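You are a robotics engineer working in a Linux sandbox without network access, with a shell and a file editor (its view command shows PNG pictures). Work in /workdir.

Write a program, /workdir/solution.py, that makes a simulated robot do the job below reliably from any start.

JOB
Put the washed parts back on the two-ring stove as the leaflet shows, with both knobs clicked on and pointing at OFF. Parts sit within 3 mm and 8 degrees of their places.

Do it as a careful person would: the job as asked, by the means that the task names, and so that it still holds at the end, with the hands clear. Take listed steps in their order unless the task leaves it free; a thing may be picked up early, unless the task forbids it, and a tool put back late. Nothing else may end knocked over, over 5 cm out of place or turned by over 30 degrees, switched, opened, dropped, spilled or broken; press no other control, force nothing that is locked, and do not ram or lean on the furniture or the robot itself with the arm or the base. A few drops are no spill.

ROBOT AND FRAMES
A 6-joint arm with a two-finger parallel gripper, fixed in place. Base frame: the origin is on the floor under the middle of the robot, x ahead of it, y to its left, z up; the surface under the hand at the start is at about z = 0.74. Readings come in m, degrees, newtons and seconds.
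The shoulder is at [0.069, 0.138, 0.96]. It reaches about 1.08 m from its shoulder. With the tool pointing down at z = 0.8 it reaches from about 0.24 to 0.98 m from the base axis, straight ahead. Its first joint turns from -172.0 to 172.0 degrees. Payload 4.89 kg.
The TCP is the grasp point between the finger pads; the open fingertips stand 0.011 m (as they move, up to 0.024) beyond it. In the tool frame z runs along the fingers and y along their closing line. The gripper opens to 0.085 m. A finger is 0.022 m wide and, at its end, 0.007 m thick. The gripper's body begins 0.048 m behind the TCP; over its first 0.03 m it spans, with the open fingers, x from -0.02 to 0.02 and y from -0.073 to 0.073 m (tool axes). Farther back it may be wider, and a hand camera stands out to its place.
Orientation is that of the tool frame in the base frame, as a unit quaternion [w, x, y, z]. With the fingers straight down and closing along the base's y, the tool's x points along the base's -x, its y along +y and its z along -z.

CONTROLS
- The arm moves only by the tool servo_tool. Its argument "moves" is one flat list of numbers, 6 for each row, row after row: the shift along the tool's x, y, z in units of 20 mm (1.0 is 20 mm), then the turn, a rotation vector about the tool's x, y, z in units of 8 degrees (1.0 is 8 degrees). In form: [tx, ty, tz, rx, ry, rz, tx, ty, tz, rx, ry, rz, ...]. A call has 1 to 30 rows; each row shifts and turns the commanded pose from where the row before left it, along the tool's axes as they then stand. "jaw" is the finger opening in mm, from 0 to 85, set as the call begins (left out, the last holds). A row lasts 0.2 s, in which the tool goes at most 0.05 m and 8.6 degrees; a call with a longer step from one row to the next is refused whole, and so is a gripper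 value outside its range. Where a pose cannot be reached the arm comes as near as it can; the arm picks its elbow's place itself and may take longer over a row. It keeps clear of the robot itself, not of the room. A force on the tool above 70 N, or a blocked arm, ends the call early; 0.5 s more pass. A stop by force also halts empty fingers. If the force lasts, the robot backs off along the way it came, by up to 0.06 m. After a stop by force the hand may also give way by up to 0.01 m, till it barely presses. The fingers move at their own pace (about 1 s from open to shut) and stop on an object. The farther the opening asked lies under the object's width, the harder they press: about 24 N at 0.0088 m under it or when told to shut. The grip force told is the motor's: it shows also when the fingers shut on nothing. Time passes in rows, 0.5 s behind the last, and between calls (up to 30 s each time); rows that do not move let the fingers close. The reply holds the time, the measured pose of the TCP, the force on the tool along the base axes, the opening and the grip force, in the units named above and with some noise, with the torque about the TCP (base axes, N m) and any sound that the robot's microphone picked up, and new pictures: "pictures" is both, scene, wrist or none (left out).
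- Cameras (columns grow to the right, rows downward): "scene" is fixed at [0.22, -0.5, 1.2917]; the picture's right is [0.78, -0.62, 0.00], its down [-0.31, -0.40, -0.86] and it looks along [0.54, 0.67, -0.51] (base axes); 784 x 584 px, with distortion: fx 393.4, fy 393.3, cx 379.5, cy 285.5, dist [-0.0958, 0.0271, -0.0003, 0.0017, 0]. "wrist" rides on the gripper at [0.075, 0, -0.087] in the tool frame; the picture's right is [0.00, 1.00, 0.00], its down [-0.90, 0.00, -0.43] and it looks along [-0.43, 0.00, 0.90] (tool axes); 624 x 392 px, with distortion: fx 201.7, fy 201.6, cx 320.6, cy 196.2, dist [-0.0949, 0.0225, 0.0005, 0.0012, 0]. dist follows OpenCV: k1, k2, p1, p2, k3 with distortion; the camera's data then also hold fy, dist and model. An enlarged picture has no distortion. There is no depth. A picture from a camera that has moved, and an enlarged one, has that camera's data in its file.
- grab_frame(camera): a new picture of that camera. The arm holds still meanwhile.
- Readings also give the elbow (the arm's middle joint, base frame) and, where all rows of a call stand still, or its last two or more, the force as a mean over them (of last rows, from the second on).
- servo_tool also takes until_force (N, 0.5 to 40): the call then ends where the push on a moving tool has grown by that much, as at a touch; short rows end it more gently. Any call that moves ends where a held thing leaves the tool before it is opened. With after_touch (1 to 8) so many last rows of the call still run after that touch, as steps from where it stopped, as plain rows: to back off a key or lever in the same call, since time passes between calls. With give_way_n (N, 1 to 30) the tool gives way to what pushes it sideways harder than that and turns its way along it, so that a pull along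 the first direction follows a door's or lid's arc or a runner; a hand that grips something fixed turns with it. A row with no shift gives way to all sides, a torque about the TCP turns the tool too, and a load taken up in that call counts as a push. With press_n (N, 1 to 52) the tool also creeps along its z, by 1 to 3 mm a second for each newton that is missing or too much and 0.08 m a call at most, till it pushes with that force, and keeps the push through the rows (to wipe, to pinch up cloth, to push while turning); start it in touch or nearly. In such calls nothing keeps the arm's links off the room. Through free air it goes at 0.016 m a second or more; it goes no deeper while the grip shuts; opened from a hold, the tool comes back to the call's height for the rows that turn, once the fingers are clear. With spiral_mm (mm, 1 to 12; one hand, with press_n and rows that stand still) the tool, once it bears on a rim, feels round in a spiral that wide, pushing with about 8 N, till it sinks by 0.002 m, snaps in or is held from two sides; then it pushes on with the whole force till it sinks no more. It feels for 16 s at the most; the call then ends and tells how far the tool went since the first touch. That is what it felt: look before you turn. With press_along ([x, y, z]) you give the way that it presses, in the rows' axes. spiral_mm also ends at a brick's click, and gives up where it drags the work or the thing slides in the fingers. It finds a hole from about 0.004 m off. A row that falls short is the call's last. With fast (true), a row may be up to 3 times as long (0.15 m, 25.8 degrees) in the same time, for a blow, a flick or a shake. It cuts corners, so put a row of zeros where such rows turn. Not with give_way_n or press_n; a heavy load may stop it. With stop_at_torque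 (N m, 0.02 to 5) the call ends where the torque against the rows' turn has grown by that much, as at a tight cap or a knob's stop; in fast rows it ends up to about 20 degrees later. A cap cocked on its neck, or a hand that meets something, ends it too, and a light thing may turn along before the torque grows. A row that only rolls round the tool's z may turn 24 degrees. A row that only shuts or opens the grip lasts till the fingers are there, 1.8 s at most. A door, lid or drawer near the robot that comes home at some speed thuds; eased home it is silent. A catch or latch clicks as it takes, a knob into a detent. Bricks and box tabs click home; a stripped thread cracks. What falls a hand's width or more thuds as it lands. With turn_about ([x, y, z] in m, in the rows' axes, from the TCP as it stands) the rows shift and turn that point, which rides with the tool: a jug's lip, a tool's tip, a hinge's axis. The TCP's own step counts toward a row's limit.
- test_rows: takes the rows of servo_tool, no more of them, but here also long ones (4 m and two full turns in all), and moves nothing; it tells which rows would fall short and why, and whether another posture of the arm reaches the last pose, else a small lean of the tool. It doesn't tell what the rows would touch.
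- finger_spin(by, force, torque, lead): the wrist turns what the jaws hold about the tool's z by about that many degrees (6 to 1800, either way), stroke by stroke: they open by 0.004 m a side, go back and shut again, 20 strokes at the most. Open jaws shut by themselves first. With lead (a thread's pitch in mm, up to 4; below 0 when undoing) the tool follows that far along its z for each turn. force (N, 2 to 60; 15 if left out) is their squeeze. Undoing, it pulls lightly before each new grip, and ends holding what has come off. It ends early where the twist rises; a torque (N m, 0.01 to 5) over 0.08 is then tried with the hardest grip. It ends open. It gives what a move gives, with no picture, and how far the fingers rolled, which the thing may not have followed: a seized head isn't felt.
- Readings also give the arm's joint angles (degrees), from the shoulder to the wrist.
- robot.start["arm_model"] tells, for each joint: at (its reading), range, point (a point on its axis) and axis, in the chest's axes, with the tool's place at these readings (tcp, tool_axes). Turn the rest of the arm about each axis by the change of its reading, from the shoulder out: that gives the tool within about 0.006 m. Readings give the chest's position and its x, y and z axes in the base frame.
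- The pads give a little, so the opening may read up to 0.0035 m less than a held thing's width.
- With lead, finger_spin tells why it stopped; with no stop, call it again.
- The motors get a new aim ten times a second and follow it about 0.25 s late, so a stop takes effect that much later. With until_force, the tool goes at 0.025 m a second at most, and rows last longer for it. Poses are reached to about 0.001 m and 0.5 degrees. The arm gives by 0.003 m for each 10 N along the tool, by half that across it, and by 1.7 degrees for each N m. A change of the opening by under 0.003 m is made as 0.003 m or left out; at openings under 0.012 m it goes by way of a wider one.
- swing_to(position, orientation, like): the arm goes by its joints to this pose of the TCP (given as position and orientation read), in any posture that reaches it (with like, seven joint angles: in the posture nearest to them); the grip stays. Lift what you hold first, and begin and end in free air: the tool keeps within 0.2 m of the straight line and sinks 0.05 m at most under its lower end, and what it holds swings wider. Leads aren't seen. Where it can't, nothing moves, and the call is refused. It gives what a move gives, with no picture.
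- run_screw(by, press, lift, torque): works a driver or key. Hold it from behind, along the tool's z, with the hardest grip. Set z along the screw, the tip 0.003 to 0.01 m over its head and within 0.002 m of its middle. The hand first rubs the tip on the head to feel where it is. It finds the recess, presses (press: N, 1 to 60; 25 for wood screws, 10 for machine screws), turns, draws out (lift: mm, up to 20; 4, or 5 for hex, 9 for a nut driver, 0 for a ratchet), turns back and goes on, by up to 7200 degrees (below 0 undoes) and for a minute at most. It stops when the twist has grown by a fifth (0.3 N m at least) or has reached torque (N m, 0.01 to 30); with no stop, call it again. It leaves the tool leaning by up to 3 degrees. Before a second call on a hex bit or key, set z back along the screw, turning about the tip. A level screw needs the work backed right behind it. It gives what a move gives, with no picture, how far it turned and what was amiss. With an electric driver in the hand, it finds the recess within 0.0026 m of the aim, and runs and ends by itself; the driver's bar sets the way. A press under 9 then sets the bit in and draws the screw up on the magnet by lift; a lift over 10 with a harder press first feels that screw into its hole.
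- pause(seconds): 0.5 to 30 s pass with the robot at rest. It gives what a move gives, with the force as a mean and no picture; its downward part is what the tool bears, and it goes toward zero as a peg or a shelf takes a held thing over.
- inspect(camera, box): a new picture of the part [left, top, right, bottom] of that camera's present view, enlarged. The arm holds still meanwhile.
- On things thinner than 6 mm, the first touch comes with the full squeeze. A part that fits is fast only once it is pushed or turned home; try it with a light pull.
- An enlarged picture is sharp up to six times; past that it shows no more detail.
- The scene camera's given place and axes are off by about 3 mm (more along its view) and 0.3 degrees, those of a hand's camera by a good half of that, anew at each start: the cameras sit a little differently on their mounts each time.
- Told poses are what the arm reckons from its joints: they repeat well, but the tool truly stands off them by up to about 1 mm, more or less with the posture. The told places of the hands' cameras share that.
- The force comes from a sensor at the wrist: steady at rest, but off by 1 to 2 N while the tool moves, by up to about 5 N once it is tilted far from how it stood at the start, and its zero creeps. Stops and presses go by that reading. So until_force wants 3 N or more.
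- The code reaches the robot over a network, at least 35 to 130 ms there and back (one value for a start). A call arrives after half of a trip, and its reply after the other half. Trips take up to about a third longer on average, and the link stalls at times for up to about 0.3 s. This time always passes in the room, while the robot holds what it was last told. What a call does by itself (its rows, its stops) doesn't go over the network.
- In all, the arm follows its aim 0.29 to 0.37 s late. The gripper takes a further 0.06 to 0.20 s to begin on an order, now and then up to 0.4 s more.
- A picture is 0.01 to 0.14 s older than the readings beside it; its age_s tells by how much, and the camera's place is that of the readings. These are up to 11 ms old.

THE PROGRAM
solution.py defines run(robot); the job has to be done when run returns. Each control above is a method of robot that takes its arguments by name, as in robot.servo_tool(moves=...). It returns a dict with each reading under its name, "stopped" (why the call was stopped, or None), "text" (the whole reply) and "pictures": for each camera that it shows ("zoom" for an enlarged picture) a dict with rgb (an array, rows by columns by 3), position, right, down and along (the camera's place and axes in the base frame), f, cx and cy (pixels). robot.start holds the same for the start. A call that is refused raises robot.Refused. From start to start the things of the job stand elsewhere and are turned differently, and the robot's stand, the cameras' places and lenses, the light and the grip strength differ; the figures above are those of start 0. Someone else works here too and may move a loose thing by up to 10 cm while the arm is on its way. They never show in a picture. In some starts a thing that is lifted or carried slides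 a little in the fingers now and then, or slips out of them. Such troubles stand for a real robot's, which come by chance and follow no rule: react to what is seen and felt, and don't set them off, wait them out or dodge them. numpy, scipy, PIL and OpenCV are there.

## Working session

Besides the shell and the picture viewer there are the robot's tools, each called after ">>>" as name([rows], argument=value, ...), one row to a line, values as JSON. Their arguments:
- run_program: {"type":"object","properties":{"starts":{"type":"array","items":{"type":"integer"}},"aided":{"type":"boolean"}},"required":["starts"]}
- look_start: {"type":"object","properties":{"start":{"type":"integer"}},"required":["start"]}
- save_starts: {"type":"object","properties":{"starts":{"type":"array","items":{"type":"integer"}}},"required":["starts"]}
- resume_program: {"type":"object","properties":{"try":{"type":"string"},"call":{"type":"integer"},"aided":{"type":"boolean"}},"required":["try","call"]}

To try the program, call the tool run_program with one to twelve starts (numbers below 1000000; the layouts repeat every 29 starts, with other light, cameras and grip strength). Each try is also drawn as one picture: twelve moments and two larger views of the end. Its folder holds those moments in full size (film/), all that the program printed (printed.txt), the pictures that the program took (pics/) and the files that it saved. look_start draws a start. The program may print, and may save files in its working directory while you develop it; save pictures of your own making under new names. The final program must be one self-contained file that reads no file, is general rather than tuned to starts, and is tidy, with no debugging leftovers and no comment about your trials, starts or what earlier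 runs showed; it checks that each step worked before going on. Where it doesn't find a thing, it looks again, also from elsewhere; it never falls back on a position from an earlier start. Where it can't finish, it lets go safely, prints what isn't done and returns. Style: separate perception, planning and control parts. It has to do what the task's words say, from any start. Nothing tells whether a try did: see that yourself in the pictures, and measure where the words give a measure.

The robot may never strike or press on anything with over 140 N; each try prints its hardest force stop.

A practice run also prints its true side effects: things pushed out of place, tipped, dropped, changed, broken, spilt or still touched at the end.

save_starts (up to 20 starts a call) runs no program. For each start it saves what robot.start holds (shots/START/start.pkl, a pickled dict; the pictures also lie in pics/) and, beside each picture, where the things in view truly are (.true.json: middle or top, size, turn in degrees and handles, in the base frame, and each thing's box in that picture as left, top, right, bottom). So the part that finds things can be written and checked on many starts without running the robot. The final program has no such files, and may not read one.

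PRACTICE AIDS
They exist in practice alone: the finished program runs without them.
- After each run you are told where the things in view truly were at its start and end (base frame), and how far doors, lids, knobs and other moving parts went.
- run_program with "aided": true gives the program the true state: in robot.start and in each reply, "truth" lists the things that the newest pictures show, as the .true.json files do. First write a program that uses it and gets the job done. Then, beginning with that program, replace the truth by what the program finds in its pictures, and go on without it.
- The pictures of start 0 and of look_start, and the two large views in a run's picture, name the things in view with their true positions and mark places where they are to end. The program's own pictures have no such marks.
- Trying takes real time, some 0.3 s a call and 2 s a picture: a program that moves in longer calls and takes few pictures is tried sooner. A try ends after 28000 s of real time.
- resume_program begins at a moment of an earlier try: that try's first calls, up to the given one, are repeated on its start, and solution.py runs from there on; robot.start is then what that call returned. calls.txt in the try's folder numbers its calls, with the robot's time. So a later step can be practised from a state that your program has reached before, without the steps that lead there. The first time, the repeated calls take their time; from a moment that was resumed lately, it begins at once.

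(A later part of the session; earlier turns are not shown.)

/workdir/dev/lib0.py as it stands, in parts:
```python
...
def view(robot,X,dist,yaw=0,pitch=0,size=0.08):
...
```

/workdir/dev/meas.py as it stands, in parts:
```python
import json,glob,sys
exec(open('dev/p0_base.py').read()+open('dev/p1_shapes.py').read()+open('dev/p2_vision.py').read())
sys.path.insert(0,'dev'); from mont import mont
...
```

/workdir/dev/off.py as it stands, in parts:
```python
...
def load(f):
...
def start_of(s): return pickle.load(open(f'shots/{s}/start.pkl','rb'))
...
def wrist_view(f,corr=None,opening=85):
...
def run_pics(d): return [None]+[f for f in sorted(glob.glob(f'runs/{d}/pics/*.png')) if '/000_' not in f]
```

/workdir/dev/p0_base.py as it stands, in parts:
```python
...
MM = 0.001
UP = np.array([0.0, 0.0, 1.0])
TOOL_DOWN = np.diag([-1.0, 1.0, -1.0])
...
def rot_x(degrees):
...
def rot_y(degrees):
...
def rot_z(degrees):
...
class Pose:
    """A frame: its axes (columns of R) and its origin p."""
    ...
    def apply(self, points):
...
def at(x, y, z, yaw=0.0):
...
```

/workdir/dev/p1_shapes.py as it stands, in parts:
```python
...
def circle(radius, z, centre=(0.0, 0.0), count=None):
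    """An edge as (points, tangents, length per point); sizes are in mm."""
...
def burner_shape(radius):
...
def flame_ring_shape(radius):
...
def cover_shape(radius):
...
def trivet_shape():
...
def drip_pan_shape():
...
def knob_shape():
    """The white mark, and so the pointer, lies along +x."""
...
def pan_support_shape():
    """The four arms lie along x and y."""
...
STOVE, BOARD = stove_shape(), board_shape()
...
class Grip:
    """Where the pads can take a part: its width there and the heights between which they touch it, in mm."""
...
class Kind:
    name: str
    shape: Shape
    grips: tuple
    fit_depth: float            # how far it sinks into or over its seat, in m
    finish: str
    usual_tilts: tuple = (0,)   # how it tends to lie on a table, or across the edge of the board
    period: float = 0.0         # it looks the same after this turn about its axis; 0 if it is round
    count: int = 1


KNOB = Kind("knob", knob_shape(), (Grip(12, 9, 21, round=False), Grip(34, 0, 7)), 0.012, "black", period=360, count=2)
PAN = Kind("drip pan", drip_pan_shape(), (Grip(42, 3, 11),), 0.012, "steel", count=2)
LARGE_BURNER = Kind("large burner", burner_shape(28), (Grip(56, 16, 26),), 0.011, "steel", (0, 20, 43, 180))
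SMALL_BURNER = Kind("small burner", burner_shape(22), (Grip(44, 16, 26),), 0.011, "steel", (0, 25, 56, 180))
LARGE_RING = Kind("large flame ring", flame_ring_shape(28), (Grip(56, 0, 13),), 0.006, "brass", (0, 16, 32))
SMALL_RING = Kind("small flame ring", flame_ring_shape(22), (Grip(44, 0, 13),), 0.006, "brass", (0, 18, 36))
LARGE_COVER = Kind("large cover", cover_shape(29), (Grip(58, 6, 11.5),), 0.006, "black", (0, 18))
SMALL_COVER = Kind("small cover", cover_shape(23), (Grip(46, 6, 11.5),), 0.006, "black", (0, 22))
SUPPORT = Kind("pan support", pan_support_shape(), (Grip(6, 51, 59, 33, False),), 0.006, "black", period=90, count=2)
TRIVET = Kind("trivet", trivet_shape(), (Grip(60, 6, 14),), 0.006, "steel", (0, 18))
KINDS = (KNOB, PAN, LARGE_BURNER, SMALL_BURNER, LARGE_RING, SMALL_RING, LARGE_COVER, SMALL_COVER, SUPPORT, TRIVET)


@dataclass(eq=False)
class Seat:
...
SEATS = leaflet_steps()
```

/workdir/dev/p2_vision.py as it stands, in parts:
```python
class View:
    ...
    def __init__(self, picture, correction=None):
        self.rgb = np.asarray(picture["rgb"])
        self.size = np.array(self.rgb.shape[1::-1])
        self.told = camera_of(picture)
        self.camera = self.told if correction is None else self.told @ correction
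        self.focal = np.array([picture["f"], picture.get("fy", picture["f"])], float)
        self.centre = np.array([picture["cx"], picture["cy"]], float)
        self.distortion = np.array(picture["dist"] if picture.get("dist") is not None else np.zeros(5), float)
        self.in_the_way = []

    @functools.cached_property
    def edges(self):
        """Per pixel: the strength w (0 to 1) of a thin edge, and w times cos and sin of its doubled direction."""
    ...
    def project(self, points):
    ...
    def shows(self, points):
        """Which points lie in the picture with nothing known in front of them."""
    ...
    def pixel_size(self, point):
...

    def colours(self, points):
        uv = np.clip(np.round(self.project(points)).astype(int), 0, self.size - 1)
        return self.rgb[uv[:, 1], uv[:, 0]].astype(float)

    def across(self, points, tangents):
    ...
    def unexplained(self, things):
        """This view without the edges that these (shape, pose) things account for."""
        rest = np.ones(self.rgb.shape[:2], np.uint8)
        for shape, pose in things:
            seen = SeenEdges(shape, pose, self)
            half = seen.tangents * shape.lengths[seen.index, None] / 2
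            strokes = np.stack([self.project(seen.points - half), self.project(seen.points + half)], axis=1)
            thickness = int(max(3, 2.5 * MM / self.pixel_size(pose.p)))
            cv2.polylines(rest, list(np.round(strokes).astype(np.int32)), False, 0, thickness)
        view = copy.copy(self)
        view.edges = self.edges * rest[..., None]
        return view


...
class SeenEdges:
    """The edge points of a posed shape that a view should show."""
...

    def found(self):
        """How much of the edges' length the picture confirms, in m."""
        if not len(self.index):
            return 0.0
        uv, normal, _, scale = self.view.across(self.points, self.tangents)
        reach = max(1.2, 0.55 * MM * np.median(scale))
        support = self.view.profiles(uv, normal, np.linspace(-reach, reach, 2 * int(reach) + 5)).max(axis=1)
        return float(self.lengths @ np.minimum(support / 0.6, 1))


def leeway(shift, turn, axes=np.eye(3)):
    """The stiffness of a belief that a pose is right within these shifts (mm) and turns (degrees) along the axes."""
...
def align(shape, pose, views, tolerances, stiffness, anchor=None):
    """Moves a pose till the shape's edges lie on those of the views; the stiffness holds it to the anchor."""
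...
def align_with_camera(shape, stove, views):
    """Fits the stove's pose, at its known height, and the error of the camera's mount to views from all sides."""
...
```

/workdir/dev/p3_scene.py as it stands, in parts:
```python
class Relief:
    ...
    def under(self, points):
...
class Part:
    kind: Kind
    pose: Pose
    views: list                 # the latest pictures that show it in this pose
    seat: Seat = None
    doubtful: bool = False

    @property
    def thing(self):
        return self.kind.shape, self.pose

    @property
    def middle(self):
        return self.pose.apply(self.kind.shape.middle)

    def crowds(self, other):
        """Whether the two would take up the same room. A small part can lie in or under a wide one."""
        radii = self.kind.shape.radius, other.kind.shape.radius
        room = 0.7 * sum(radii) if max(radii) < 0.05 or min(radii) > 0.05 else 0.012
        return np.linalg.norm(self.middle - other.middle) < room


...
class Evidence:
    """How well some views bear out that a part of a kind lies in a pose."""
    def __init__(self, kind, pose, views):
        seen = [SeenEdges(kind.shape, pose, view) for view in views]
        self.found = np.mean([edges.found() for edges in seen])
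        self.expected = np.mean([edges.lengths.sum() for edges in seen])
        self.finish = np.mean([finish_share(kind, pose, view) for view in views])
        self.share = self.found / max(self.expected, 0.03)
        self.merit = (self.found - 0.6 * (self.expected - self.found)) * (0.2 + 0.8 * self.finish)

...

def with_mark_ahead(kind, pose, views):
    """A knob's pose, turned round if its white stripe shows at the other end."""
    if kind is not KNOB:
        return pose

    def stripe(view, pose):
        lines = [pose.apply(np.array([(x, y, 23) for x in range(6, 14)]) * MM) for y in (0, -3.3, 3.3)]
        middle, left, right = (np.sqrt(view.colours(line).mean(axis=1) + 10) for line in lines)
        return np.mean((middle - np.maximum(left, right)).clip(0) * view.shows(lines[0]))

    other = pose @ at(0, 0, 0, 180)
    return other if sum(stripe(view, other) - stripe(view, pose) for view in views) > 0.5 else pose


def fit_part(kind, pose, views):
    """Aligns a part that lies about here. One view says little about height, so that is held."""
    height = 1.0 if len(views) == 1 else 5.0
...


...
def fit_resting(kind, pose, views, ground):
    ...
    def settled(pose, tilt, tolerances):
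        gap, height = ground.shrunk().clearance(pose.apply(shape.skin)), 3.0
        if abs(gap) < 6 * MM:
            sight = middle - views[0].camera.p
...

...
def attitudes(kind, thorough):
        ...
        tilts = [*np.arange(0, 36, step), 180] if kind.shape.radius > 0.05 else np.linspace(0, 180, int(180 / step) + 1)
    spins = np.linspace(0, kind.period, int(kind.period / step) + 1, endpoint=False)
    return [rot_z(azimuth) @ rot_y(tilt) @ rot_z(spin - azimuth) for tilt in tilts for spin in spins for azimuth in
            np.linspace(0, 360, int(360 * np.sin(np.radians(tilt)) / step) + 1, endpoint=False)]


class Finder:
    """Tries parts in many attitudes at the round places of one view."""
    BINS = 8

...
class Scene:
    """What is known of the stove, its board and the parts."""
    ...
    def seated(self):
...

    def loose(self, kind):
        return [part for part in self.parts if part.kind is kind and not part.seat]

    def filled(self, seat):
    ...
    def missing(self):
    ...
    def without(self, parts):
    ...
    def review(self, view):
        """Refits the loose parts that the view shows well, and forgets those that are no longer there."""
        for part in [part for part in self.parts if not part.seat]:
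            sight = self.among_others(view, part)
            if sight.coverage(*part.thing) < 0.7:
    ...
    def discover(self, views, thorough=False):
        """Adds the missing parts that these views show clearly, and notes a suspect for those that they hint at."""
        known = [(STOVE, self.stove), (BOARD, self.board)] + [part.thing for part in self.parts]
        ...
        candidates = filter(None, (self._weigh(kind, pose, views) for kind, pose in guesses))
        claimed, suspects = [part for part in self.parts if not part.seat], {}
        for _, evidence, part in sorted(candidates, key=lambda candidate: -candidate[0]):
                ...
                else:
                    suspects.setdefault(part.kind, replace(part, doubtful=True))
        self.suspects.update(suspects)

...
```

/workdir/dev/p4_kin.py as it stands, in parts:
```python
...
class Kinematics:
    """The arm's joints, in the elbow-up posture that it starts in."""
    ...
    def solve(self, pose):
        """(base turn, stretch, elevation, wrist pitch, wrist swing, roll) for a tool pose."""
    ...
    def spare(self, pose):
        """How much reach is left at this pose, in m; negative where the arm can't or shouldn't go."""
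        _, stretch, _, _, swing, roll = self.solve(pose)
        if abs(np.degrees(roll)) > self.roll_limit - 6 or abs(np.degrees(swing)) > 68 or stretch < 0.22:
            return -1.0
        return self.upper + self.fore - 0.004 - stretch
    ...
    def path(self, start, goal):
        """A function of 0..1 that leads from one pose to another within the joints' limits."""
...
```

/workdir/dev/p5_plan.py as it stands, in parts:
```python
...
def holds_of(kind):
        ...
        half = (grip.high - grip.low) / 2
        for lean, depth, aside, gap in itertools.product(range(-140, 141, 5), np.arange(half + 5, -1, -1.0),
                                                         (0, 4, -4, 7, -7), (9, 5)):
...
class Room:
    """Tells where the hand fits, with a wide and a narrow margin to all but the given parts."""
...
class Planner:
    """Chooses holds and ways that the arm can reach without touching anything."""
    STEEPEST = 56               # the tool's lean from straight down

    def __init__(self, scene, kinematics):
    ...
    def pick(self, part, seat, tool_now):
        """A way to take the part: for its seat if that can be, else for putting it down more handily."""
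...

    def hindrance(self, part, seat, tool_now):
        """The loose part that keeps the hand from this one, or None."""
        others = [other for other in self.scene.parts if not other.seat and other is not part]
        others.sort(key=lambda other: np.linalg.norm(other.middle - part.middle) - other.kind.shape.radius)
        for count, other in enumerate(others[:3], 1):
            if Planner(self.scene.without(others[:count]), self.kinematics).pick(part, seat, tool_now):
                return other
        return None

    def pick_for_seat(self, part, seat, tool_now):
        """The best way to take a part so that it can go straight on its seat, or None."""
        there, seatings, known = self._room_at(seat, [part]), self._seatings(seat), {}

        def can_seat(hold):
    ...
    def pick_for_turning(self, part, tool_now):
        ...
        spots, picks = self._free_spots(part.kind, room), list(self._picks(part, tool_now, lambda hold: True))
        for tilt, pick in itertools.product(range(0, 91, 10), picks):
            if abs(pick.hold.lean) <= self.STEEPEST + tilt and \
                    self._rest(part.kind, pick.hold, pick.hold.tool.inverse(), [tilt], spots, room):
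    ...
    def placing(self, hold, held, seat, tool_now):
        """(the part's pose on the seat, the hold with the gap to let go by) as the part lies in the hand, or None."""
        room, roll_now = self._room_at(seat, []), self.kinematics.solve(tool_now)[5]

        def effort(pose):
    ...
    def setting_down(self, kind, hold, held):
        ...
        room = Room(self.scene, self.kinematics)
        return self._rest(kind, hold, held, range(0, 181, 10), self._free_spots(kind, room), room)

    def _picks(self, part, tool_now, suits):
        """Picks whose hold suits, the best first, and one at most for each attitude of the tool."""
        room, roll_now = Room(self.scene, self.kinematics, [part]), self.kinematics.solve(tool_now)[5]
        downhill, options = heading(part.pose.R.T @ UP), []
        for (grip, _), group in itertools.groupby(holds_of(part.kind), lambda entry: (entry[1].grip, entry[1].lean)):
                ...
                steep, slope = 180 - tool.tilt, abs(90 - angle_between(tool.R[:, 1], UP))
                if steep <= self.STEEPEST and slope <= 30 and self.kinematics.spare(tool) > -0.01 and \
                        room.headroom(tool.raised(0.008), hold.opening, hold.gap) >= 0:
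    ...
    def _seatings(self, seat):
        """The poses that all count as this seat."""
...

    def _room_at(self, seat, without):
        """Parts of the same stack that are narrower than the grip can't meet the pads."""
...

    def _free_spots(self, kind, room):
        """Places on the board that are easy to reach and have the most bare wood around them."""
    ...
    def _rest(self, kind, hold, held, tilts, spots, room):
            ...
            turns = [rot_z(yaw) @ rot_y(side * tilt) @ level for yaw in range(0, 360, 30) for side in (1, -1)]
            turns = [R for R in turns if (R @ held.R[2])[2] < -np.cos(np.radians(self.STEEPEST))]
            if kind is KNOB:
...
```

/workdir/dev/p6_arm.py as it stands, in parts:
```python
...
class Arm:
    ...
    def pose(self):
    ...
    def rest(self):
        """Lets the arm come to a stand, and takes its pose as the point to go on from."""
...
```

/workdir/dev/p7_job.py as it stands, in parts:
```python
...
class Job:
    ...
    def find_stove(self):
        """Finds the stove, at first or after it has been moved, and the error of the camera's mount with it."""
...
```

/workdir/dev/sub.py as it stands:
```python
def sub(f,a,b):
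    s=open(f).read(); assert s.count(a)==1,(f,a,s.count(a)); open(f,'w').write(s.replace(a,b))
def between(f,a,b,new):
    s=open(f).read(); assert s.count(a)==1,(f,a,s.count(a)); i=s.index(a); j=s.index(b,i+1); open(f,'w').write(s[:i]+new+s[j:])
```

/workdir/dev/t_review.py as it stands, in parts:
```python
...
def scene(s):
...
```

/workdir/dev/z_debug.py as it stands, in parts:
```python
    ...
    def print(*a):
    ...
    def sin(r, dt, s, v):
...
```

View /tmp/s.png

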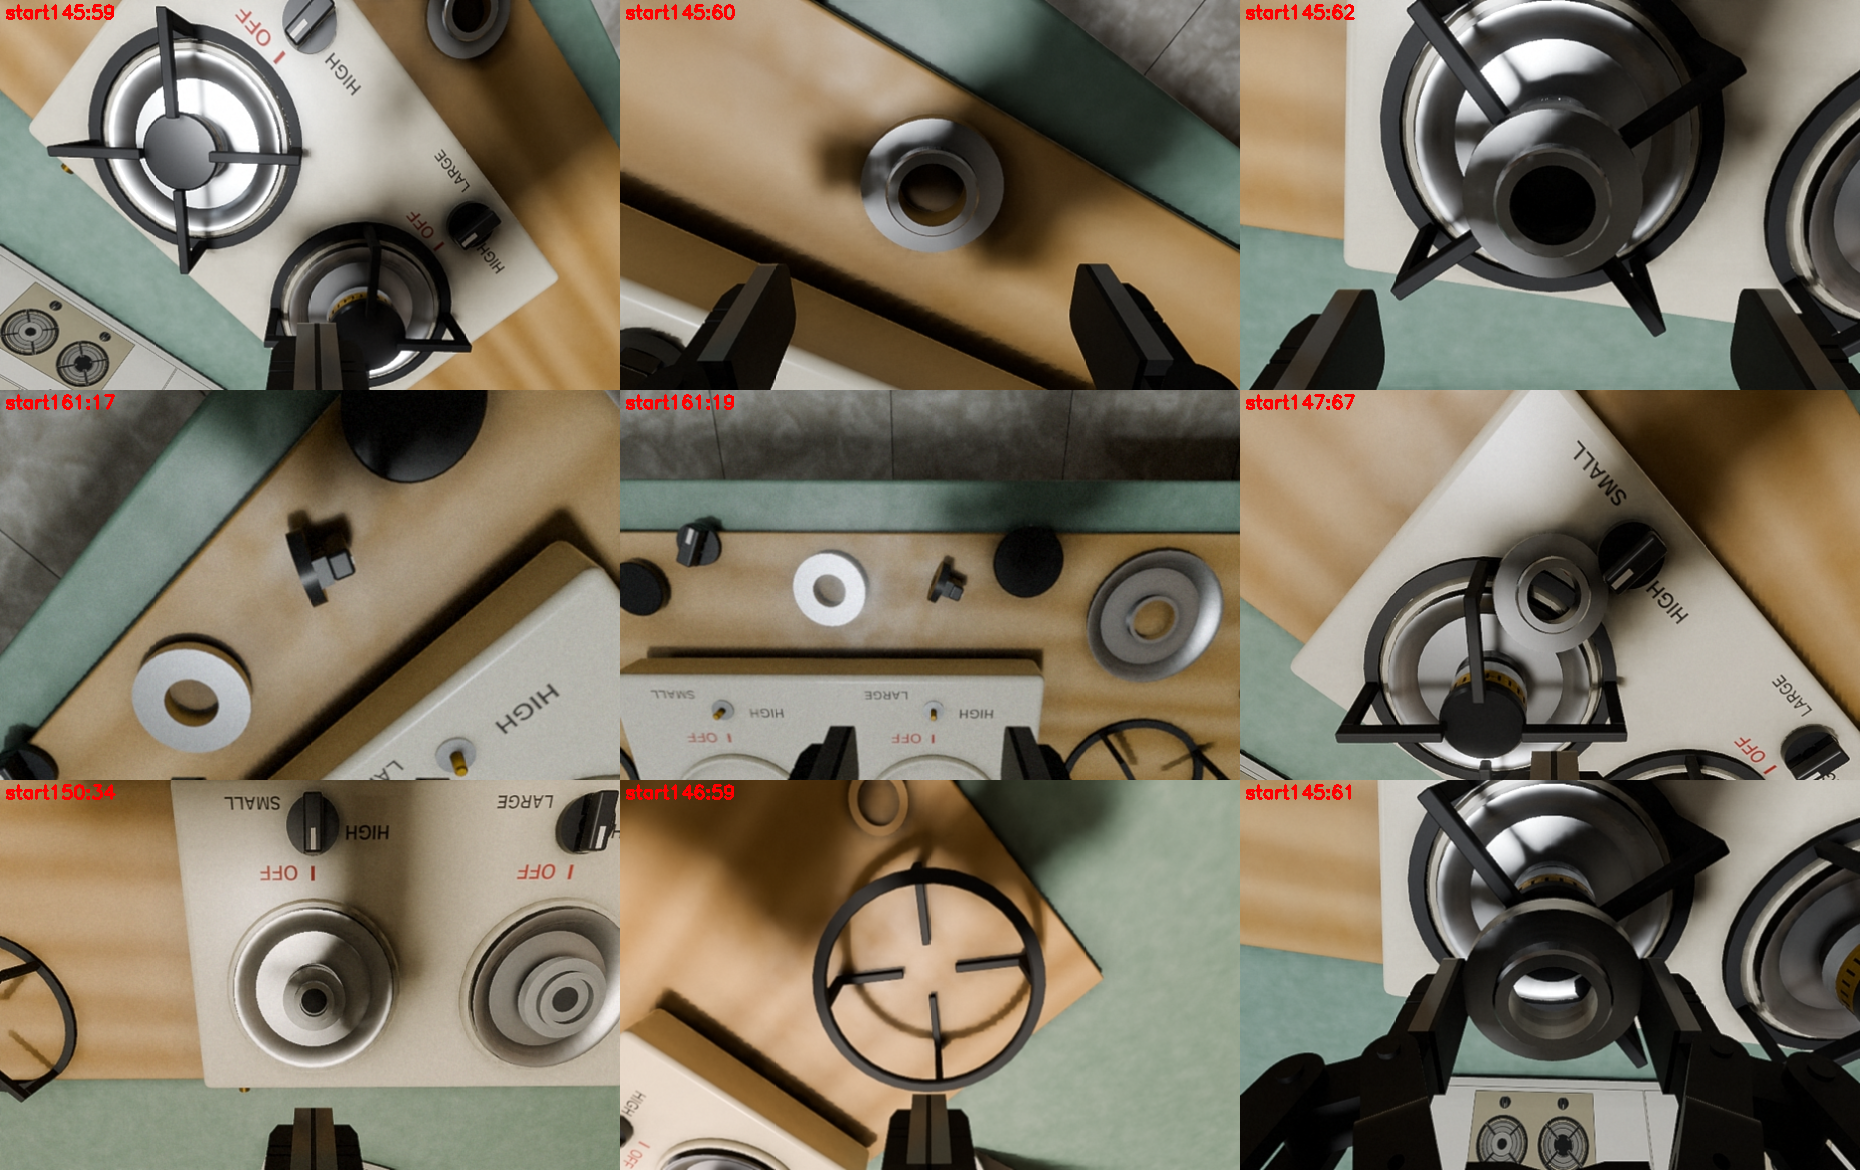

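```bash
cd /workdir && cat >> dev/off.py <<'E'
def setup(s, seated=0, drop=()):
    """scene of the latest run of start s with the first `seated` seats filled; kinds in drop lose one loose part"""
    d=s if isinstance(s,str) else sorted(glob.glob(f'runs/*_start{s}'))[-1][5:]; P=run_pics(d); cf=f'/tmp/set_{d}.pkl'
    if not os.path.exists(cf):
        S=find_stove(STOVE,wrist_view(P[1])); V=[wrist_view(f) for f in P[2:5]]
        S,c=align_with_camera(STOVE,Pose(S.R,np.r_[S.p[:2],0.8067]),V)
        sc=Scene(S); sc.discover([wrist_view(f,c) for f in P[5:10]])
        pickle.dump([(S.R,S.p),(c.R,c.p),[(KINDS.index(p.kind),p.pose.R,p.pose.p) for p in sc.parts]],open(cf,'wb'))
    S,c,parts=pickle.load(open(cf,'rb')); S,c=Pose(*S),Pose(*c); sc=Scene(S)
    sc.parts=[Part(KINDS[k],Pose(R,p),[]) for k,R,p in parts]
    for n,seat in enumerate(SEATS[:seated+len(drop)] if drop is True else SEATS[:seated]+[SEATS[i] for i in drop]):
        t=S@seat.pose; L=sc.loose(seat.kind)
        if L: sc.parts.remove(min(L,key=lambda p:np.linalg.norm(p.middle-t.p)))
        if n<seated: sc.parts.append(Part(seat.kind,t,[],seat))
    return P,c,sc
def dsc(p,v=None):
    e=Evidence(p.kind,p.pose,v or p.views); return f"{p.kind.name} {np.round(p.middle*1000,1).tolist()} t{p.pose.tilt:.0f} s{e.share:.2f} f{e.finish:.2f} m{e.merit*1000:.0f}"
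E
cat > dev/t_drop.py <<'E'
exec(open('dev/off.py').read())
_w=Scene._weigh; C=[]
def w(*a):
    r=_w(*a)
    if r: C.append(r[2])
    return r
Scene._weigh=staticmethod(w)
CASES=[('016_start161',1,[1],[17,19,20],44,(600,179,769)),('016_start150',5,[5],[34,35],0,(803,142,824)),('016_start163',5,[5],[30,31],0,(854,192,824)),
 ('016_start145',12,[12],[59],0,(654,115,759)),('016_start147',12,[12],[66],0,(786,76,822)),('016_start146',10,[10],[58],0,(797,427,781))]
for d,n,drop,pics,op,X in CASES:
    if sys.argv[1:] and not any(a in d for a in sys.argv[1:]): continue
    for i in pics:
        P,c,sc=setup(d,n,drop)
        if '161' in d:
            sc.parts=[p for p in sc.parts if p.kind is not KNOB or p.seat]
        v=wrist_view(P[i],c,op); old=list(sc.parts)
        for th in (False,True):
            if not sc.missing(): break
            C.clear(); t=time.time(); sc.discover([v],th)
            near=sorted([p for p in C if np.linalg.norm(p.middle*1000-X)<15],key=lambda p:-Evidence(p.kind,p.pose,p.views).merit)
            print(d,i,th,'%.1fs'%(time.time()-t),len(C),'new',[dsc(p) for p in sc.parts if p not in old],'sus',[dsc(p) for k,p in sc.suspects.items() if k in sc.missing()],'near',[dsc(p) for p in near[:1]])
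E
python3 dev/t_drop.py
```

```text
016_start161 17 False 0.3s 5 new [] sus [] near []
016_start161 17 True 4.9s 65 new [] sus ['knob [506.0, 77.3, 758.4] t50 s0.55 f1.00 m31'] near ['knob [595.3, 181.7, 770.7] t110 s0.39 f1.00 m2']
016_start161 19 False 0.6s 11 new [] sus ['knob [568.0, -27.8, 763.1] t0 s0.57 f0.97 m68'] near ['knob [597.7, 172.0, 763.1] t4 s0.27 f0.90 m-29']
016_start161 19 True 4.4s 59 new [] sus ['knob [568.0, -27.8, 763.1] t0 s0.57 f0.97 m68'] near ['knob [598.2, 182.7, 765.4] t102 s0.37 f0.81 m-1']
016_start161 20 False 0.4s 5 new ['knob [568.4, -27.1, 763.2] t0 s0.65 f0.96 m83'] sus [] near []
016_start150 34 False 0.3s 0 new [] sus [] near []
016_start150 34 True 0.6s 2 new [] sus [] near ['small burner [804.6, 142.3, 823.6] t2 s0.32 f1.00 m-27']
016_start150 35 False 0.3s 0 new [] sus [] near []
016_start150 35 True 0.6s 1 new [] sus [] near ['small burner [804.6, 142.3, 823.7] t1 s0.31 f1.00 m-35']
016_start163 30 False 0.3s 0 new [] sus [] near []
016_start163 30 True 0.7s 1 new [] sus [] near ['small burner [854.4, 192.0, 823.6] t2 s0.27 f1.00 m-56']
016_start163 31 False 0.4s 0 new [] sus [] near []
016_start163 31 True 0.7s 3 new [] sus [] near ['small burner [854.6, 191.8, 823.6] t1 s0.28 f1.00 m-49']
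016_start145 59 False 0.3s 3 new ['trivet [655.1, 115.0, 758.6] t0 s0.85 f0.95 m143'] sus [] near ['trivet [655.1, 115.0, 758.6] t0 s0.85 f0.95 m143']
016_start147 66 False 0.4s 4 new [] sus [] near ['trivet [785.6, 76.1, 827.6] t20 s0.45 f1.00 m39']
016_start147 66 True 0.7s 8 new ['trivet [785.5, 75.3, 823.9] t162 s0.62 f1.00 m179'] sus [] near ['trivet [785.5, 75.3, 823.9] t162 s0.62 f1.00 m179']
016_start146 58 False 0.2s 0 new [] sus [] near []
016_start146 58 True 5.3s 6 new ['pan support [797.6, 427.0, 781.5] t180 s0.79 f0.95 m488'] sus [] near ['pan support [797.6, 427.0, 781.5] t180 s0.79 f0.95 m488']
```

```bash
cd /workdir && cat > /tmp/k.py <<'E'
exec(open('dev/off.py').read())
P,c,sc=setup('016_start161',1,[1]); ims=[]
for n in (17,19):
    v=wrist_view(P[n],c,44); X=np.array([0.6,0.179,0.769]); R_=[]
    for az in range(0,360,10):
        for sp in (0,180):
            R=rot_z(az)@rot_y(93)@rot_z(sp); pose=Pose(R,X-R@KNOB.shape.middle)
            pose=align(KNOB.shape,pose,[v],(1.5,1,0.6),leeway((2,2,0.5),4)); e=Evidence(KNOB,pose,[v]); R_.append((e.merit,e.share,az,sp,pose))
    m,s,az,sp,pose=max(R_,key=lambda r:r[0]); print(n,m,s,az,sp,pose.tilt,pose.apply(KNOB.shape.middle))
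    u=v.project(X).astype(int); r=int(0.03/v.pixel_size(X)); k=400/(2*r)
    crop=lambda im:cv2.resize(im[u[1]-r:u[1]+r,u[0]-r:u[0]+r],(400,400),interpolation=cv2.INTER_CUBIC)
    a=crop((255*(v.rgb[...,::-1]/255)**0.6).astype(np.uint8)); b=a.copy()
    for q in v.project(SeenEdges(KNOB.shape,pose,v).points): cv2.circle(b,tuple(((q-u+r+0.5)*k).astype(int)),2,(255,0,255),-1)
    e=crop(np.dstack([(v.edges[...,0]*255).astype(np.uint8)]*3)); ims.append(np.hstack([a,b,e]))
cv2.imwrite('/tmp/s.png',np.vstack(ims))
E
python3 /tmp/k.py
```

```text
17 0.027262263402988835 0.5288261884184439 60 0 93.85464269717738 [0.59941714 0.1794212  0.76897163]
19 0.04410336904734897 0.5771597731226025 60 0 92.82785782532412 [0.59930379 0.17923949 0.76898588]
```

View /tmp/s.png

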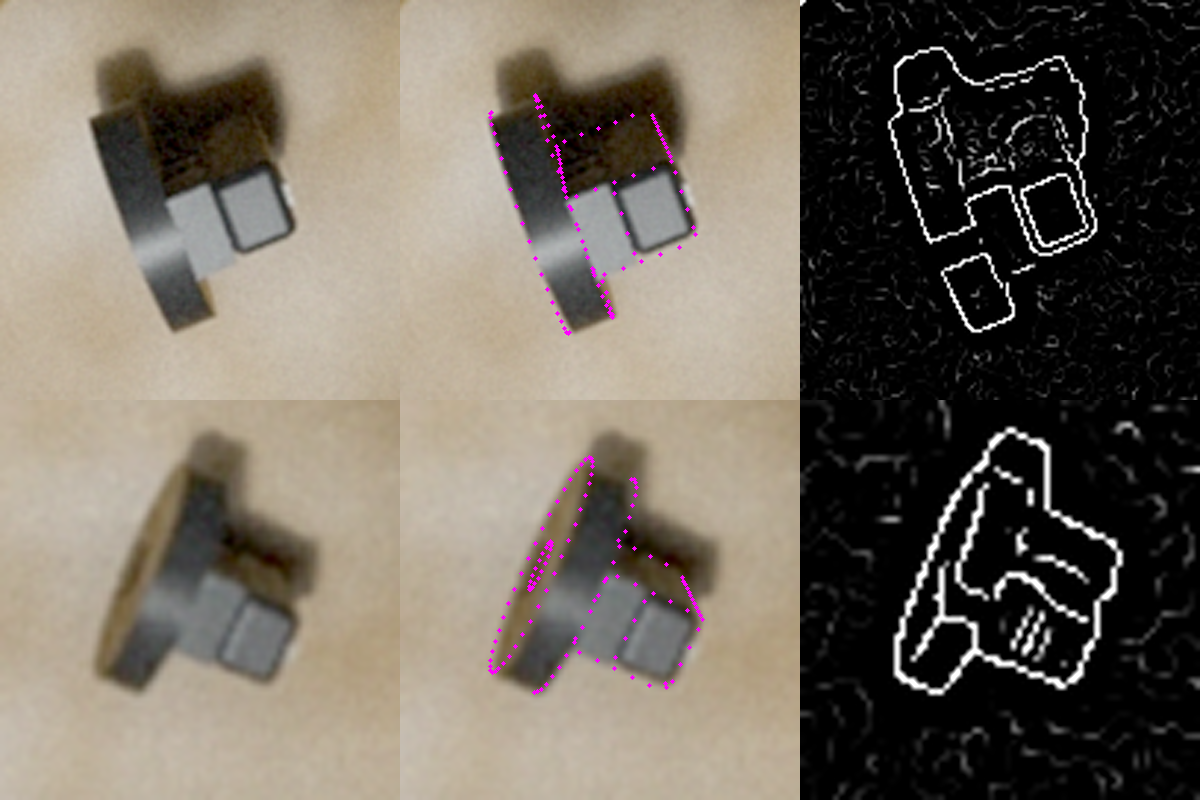

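```bash
cd /workdir && python3 - <<'E'
exec(open('dev/sub.py').read())
f='dev/p1_shapes.py'
between(f,'''    usual_tilts: tuple = (0,)''','''KINDS = ''','''    usual_tilts: tuple = (0,)   # how it tends to lie on a table, or across the edge of the board
    fallen: tuple = ()          # other ways in which it comes to rest, as (tilt, turn about its axis)
    period: float = 0.0         # it looks the same after this turn about its axis; 0 if it is round
    count: int = 1
    spigot: bool = False        # a disc that differs from itself turned over only by a spigot


KNOB = Kind("knob", knob_shape(), (Grip(12, 9, 21, round=False), Grip(34, 0, 7)), 0.012, "black",
            fallen=((93, 0), (93, 180), (126, 90), (126, 270), (180, 0)), period=360, count=2)
PAN = Kind("drip pan", drip_pan_shape(), (Grip(42, 3, 11),), 0.012, "steel", count=2)
LARGE_BURNER = Kind("large burner", burner_shape(28), (Grip(56, 16, 26),), 0.011, "steel", (0, 20, 43, 180))
SMALL_BURNER = Kind("small burner", burner_shape(22), (Grip(44, 16, 26),), 0.011, "steel", (0, 25, 56, 180))
LARGE_RING = Kind("large flame ring", flame_ring_shape(28), (Grip(56, 0, 13),), 0.006, "brass", (0, 16, 32))
SMALL_RING = Kind("small flame ring", flame_ring_shape(22), (Grip(44, 0, 13),), 0.006, "brass", (0, 18, 36))
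LARGE_COVER = Kind("large cover", cover_shape(29), (Grip(58, 6, 11.5),), 0.006, "black", (0, 18), spigot=True)
SMALL_COVER = Kind("small cover", cover_shape(23), (Grip(46, 6, 11.5),), 0.006, "black", (0, 22), spigot=True)
SUPPORT = Kind("pan support", pan_support_shape(), (Grip(6, 51, 59, 33, False),), 0.006, "black", period=90, count=2)
TRIVET = Kind("trivet", trivet_shape(), (Grip(60, 6, 14),), 0.006, "steel", (0, 18), spigot=True)
''')
f='dev/p2_vision.py'
sub(f,'''        self.in_the_way = []

    @functools''','''        self.in_the_way, self.blanked = [], None

    @functools''')
sub(f,'''    def colours(self, points):
        uv = np.clip(np.round(self.project(points)).astype(int), 0, self.size - 1)
        return self.rgb[uv[:, 1], uv[:, 0]].astype(float)
''','''    def sample(self, layer, points):
        uv = np.clip(np.round(self.project(points)).astype(int), 0, self.size - 1)
        return layer[uv[:, 1], uv[:, 0]].astype(float)
''')
sub(f,'''        view.edges = self.edges * rest[..., None]
''','''        view.edges, view.blanked = self.edges * rest[..., None], rest == 0
''')
sub(f,'''    def found(self):
''','''    def expected(self):
        """How much edge the picture should show, in m. Little is asked where its edges have been blanked out."""
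        blanked = 0.0 if self.view.blanked is None else self.view.sample(self.view.blanked, self.points)
        return float((self.lengths * (1 - 0.8 * blanked)).sum())

    def found(self):
''')
f='dev/p3_scene.py'
sub(f,'[edges.lengths.sum() for edges in seen]','[edges.expected() for edges in seen]')
between(f,'def with_mark_ahead(','def fit_part(','''def likelier_twin(kind, pose, views):
    """Of a pose and the one with the same outline, a knob turned round or a lid turned over, the one that shows."""
    def stripe(view, pose):
        lines = [pose.apply(np.array([(x, y, 23) for x in range(6, 14)]) * MM) for y in (0, -3.3, 3.3)]
        middle, left, right = (np.sqrt(view.sample(view.rgb, line).mean(axis=1) + 10) for line in lines)
        return np.mean((middle - np.maximum(left, right)).clip(0) * view.shows(lines[0]))

    if kind is KNOB:
        twin = pose @ at(0, 0, 0, 180)
        return twin if sum(stripe(view, twin) - stripe(view, pose) for view in views) > 0.5 else pose
    if kind.spigot:
        twin = pose @ Pose(rot_x(180), UP * (kind.grips[0].low + kind.grips[0].high) * MM)
        twin = align(kind.shape, twin, views, (1.0, 0.6), leeway(0.7, 1.0))
        return twin if Evidence(kind, twin, views).merit > Evidence(kind, pose, views).merit + 0.01 else pose
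    return pose


''')
s=open(f).read().replace('with_mark_ahead(','likelier_twin('); open(f,'w').write(s)
sub(f,'if abs(gap) < 6 * MM:','if abs(gap) < 8 * MM:')
between(f,'''    spins = np.linspace(0, kind.period''','''class Finder''','''    spins = np.linspace(0, kind.period, int(kind.period / step) + 1, endpoint=False)
    grid = [rot_z(azimuth) @ rot_y(tilt) @ rot_z(spin - azimuth) for tilt in tilts for spin in spins for azimuth in
            np.linspace(0, 360, int(360 * np.sin(np.radians(tilt)) / step) + 1, endpoint=False)]
    return grid + [rot_z(azimuth) @ rot_y(tilt) @ rot_z(spin)
                   for tilt, spin in kind.fallen if thorough for azimuth in range(0, 360, 12)]


''')
E
python3 dev/t_drop.py
```

```text
016_start161 17 False 0.3s 5 new [] sus [] near []
016_start161 17 True 5.5s 64 new [] sus ['knob [506.0, 77.3, 758.4] t50 s0.55 f1.00 m31'] near ['knob [596.8, 180.6, 768.4] t94 s0.54 f1.00 m29']
016_start161 19 False 0.6s 11 new ['knob [568.0, -27.8, 763.2] t0 s0.64 f0.97 m83'] sus [] near ['knob [597.7, 172.0, 763.1] t4 s0.27 f0.90 m-29']
016_start161 20 False 0.3s 5 new ['knob [568.4, -27.1, 763.2] t0 s0.71 f0.96 m92'] sus [] near []
016_start150 34 False 0.3s 0 new [] sus [] near []
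016_start150 34 True 0.6s 2 new ['small burner [805.2, 142.3, 822.7] t0 s0.63 f1.00 m65'] sus [] near ['small burner [805.2, 142.3, 822.7] t0 s0.63 f1.00 m65']
016_start150 35 False 0.3s 0 new [] sus [] near []
016_start150 35 True 0.6s 1 new ['small burner [805.1, 142.3, 822.7] t0 s0.63 f1.00 m62'] sus [] near ['small burner [805.1, 142.3, 822.7] t0 s0.63 f1.00 m62']
016_start163 30 False 0.3s 0 new [] sus [] near []
016_start163 30 True 0.6s 1 new [] sus ['small burner [854.4, 192.0, 823.6] t2 s0.55 f1.00 m46'] near ['small burner [854.4, 192.0, 823.6] t2 s0.55 f1.00 m46']
016_start163 31 False 0.3s 0 new [] sus [] near []
016_start163 31 True 0.6s 3 new [] sus ['small burner [854.6, 191.8, 823.6] t1 s0.57 f1.00 m50'] near ['small burner [854.6, 191.8, 823.6] t1 s0.57 f1.00 m50']
016_start145 59 False 0.4s 3 new ['trivet [654.6, 115.5, 760.6] t178 s0.90 f0.95 m233'] sus [] near ['trivet [654.6, 115.5, 760.6] t178 s0.90 f0.95 m233']
016_start147 66 False 0.6s 4 new [] sus ['trivet [785.1, 75.4, 833.5] t160 s0.59 f1.00 m127'] near ['trivet [785.1, 75.4, 833.5] t160 s0.59 f1.00 m127']
016_start147 66 True 0.9s 8 new ['trivet [785.5, 75.3, 823.9] t162 s0.80 f1.00 m242'] sus [] near ['trivet [785.6, 75.5, 827.6] t162 s0.81 f1.00 m242']
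016_start146 58 False 0.2s 0 new [] sus [] near []
016_start146 58 True 4.4s 6 new ['pan support [797.6, 427.0, 781.5] t180 s0.79 f0.95 m488'] sus [] near ['pan support [797.6, 427.0, 781.5] t180 s0.79 f0.95 m488']
```

```bash
cd /workdir && python3 - <<'E'
exec(open('dev/sub.py').read())
f='dev/p1_shapes.py'
sub(f,'''SUPPORT = Kind("pan support", pan_support_shape(), (Grip(6, 51, 59, 33, False),), 0.006, "black", period=90, count=2)''',
'''SUPPORT = Kind("pan support", pan_support_shape(), (Grip(6, 51, 59, 33, False), Grip(6, 16, 40, 70, False)), 0.006,
               "black", period=90, count=2)''')
sub(f,'''    @property
    def name(self):
        return f"{self.side} {self.kind.name}"
''','''    @property
    def name(self):
        return f"{self.side} {self.kind.name}"

    def bears(self, other):
        """Whether the other seat lies over this one."""
        return np.allclose(self.pose.p[:2], other.pose.p[:2]) and SEATS.index(other) > SEATS.index(self)
''')

f='dev/p3_scene.py'
sub(f,'''    def loose(self, kind):
        return [part for part in self.parts if part.kind is kind and not part.seat]
''','''    def over(self, seat):
        """The seated parts over a seat, the uppermost first."""
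        return sorted((part for part in self.seated() if seat.bears(part.seat)), key=lambda part: -SEATS.index(part.seat))

    def loose(self, kind=None):
        return [part for part in self.parts if not part.seat and kind in (None, part.kind)]

    def strays(self):
        """The loose parts that lie on the stove."""
        return [part for part in self.loose() if self.fixed.under(part.middle) > self.stove.p[2] - 0.01]
''')
sub(f,'''        for part in [part for part in self.parts if not part.seat]:
            sight''','''        for part in self.loose():
            sight''')
sub(f,'''        claimed, suspects = [part for part in self.parts if not part.seat], {}''','''        claimed, suspects = self.loose(), collections.defaultdict(list)''')
sub(f,'''                else:
                    suspects.setdefault(part.kind, replace(part, doubtful=True))''','''                elif len(suspects[part.kind]) < 2:
                    suspects[part.kind].append(replace(part, doubtful=True))''')
sub(f,'''and notes a suspect for those that they hint at''','''and notes suspects for those that they hint at''')

f='dev/p4_kin.py'
sub(f,'''        _, stretch, _, _, swing, roll = self.solve(pose)
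        if abs(np.degrees(roll)) > self.roll_limit - 6 or abs(np.degrees(swing)) > 68 or stretch < 0.22:
            return -1.0''','''        state = self.solve(pose)
        stretch, (pitch, swing, roll) = state[1], np.degrees(state[3:])
        if abs(roll) > self.roll_limit - 6 or abs(swing) > 68 or not -60 < pitch < 92 or stretch < 0.22:
            return -1.0''')

f='dev/p5_plan.py'
sub(f,'range(-140, 141, 5), np.arange(half + 5, -1, -1.0),','range(-175, 181, 5), np.arange(half + 5, -1, -1.0),')
sub(f,'''    STEEPEST = 56               # the tool's lean from straight down
''','''    STEEPEST_PICK, STEEPEST_REST = 56, 88               # the tool's lean from straight down
    REST_TILTS = (*range(0, 81, 10), 180, 160, 140)     # a part that can't be righted at once is first moved clear
''')
between(f,'''    def hindrance(''','''    def pick_for_seat''','''    def hindrance(self, part, seat, tool_now):
        """The part that keeps the hand from this one and can itself be taken away, or None."""
        others = [other for other in self.scene.parts if other is not part and not (
            other.seat and (other.kind is KNOB or self.scene.over(other.seat)))]
        others.sort(key=lambda other: np.linalg.norm(other.middle - part.middle) - other.kind.shape.radius)
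        for count, other in enumerate(others[:3], 1):
            if Planner(self.scene.without(others[:count]), self.kinematics).pick(part, seat, tool_now):
                return other
        return None

''')
sub(f,'''        there, seatings, known = self._room_at(seat, [part]), self._seatings(seat), {}
''','''        seatings, known = self._seatings(seat), {}
        there = self._room_for(part.kind, seatings[0], [part])
''')
sub(f,'''        for tilt, pick in itertools.product(range(0, 91, 10), picks):
            if abs(pick.hold.lean) <= self.STEEPEST + tilt and \\''','''        for tilt, pick in itertools.product(self.REST_TILTS, picks):
            if abs(abs(pick.hold.lean) - tilt) <= self.STEEPEST_REST and \\''')
sub(f,'''        room, roll_now = self._room_at(seat, []), self.kinematics.solve(tool_now)[5]
''','''        room = self._room_for(seat.kind, self.scene.stove @ seat.pose, [])
        roll_now = self.kinematics.solve(tool_now)[5]
''')
sub(f,'''held, range(0, 181, 10), self._free''','''held, self.REST_TILTS, self._free''')
sub(f,'''        room, roll_now = Room(self.scene, self.kinematics, [part]), self.kinematics.solve(tool_now)[5]
''','''        room, roll_now = self._room_for(part.kind, part.pose, [part]), self.kinematics.solve(tool_now)[5]
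''')
sub(f,'steep <= self.STEEPEST and','steep <= self.STEEPEST_PICK and')
between(f,'''    def _room_at(''','''    def _free_spots''','''    def _room_for(self, kind, pose, without):
        """The room around a part in this pose. Narrower parts of the stack right under it can't meet the pads."""
        inside = [part for part in self.scene.seated() if np.linalg.norm((part.pose.p - pose.p)[:2]) < 2.5 * MM
                  and 2 * part.kind.shape.radius / MM < kind.grips[0].width - 1.5]
        return Room(self.scene, self.kinematics, without + inside)

''')
sub(f,'np.radians(self.STEEPEST))]','np.radians(self.STEEPEST_REST))]')
E
grep -n "STEEPEST\|_room_at" dev/*.py; cat dev/t_plan2.py; python3 - <<'E'
import os; os.chdir('/workdir')
exec(open('dev/off.py').read())
k=Kinematics(start_of(0))
for a in (-40,40):
    p=Pose(rot_y(a)@TOOL_DOWN,np.array([0.7,0.1,0.8])); print(a,p.axis,np.round(np.degrees(k.solve(p)[3:]),1))
E
```

```text
dev/p5_plan.py:108:    STEEPEST_PICK, STEEPEST_REST = 56, 88               # the tool's lean from straight down
dev/p5_plan.py:167:            if abs(abs(pick.hold.lean) - tilt) <= self.STEEPEST_REST and \
dev/p5_plan.py:203:                if steep <= self.STEEPEST_PICK and slope <= 30 and self.kinematics.spare(tool) > -0.01 and \
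dev/p5_plan.py:243:            turns = [R for R in turns if (R @ held.R[2])[2] < -np.cos(np.radians(self.STEEPEST_REST))]
__name__='x'
exec(open('dev/t_plan.py').read())
for s in map(int,sys.argv[1:]):
    sc,T=true_scene(s); st=start_of(s)
    for t in T:
        if t['name'] in NAMES:
            K=NAMES[t['name']]; C=np.array(t['centre'])
            yaw=t['yaw']+(90 if K is KNOB else 45)
            R=rot_z(yaw)
            if t['tilt']:
                d=sc.stove.local(C); az=heading([0,d[1]]) if abs(d[1])>0.42 else 180
                R=rot_z(az)@rot_y(t['tilt'])
            sc.parts.append(Part(K,Pose(R,C-R@K.shape.middle),[]))
            p=sc.parts[-1]
            if not t['tilt']: p.pose=p.pose.raised((0.752 if p.pose.p[2]>0.746 else 0.74)-p.pose.p[2])
    print(s,' | '.join(simulate(sc,Kinematics(st),pose_of(st),False)).replace('flame ','').replace('left ','').replace('right ',''),flush=True)
-40 [ 0.64278761  0.         -0.76604444] [39.9  2.6 -3.1]
40 [-0.64278761  0.         -0.76604444] [-40.   -1.6  -1.9]
```

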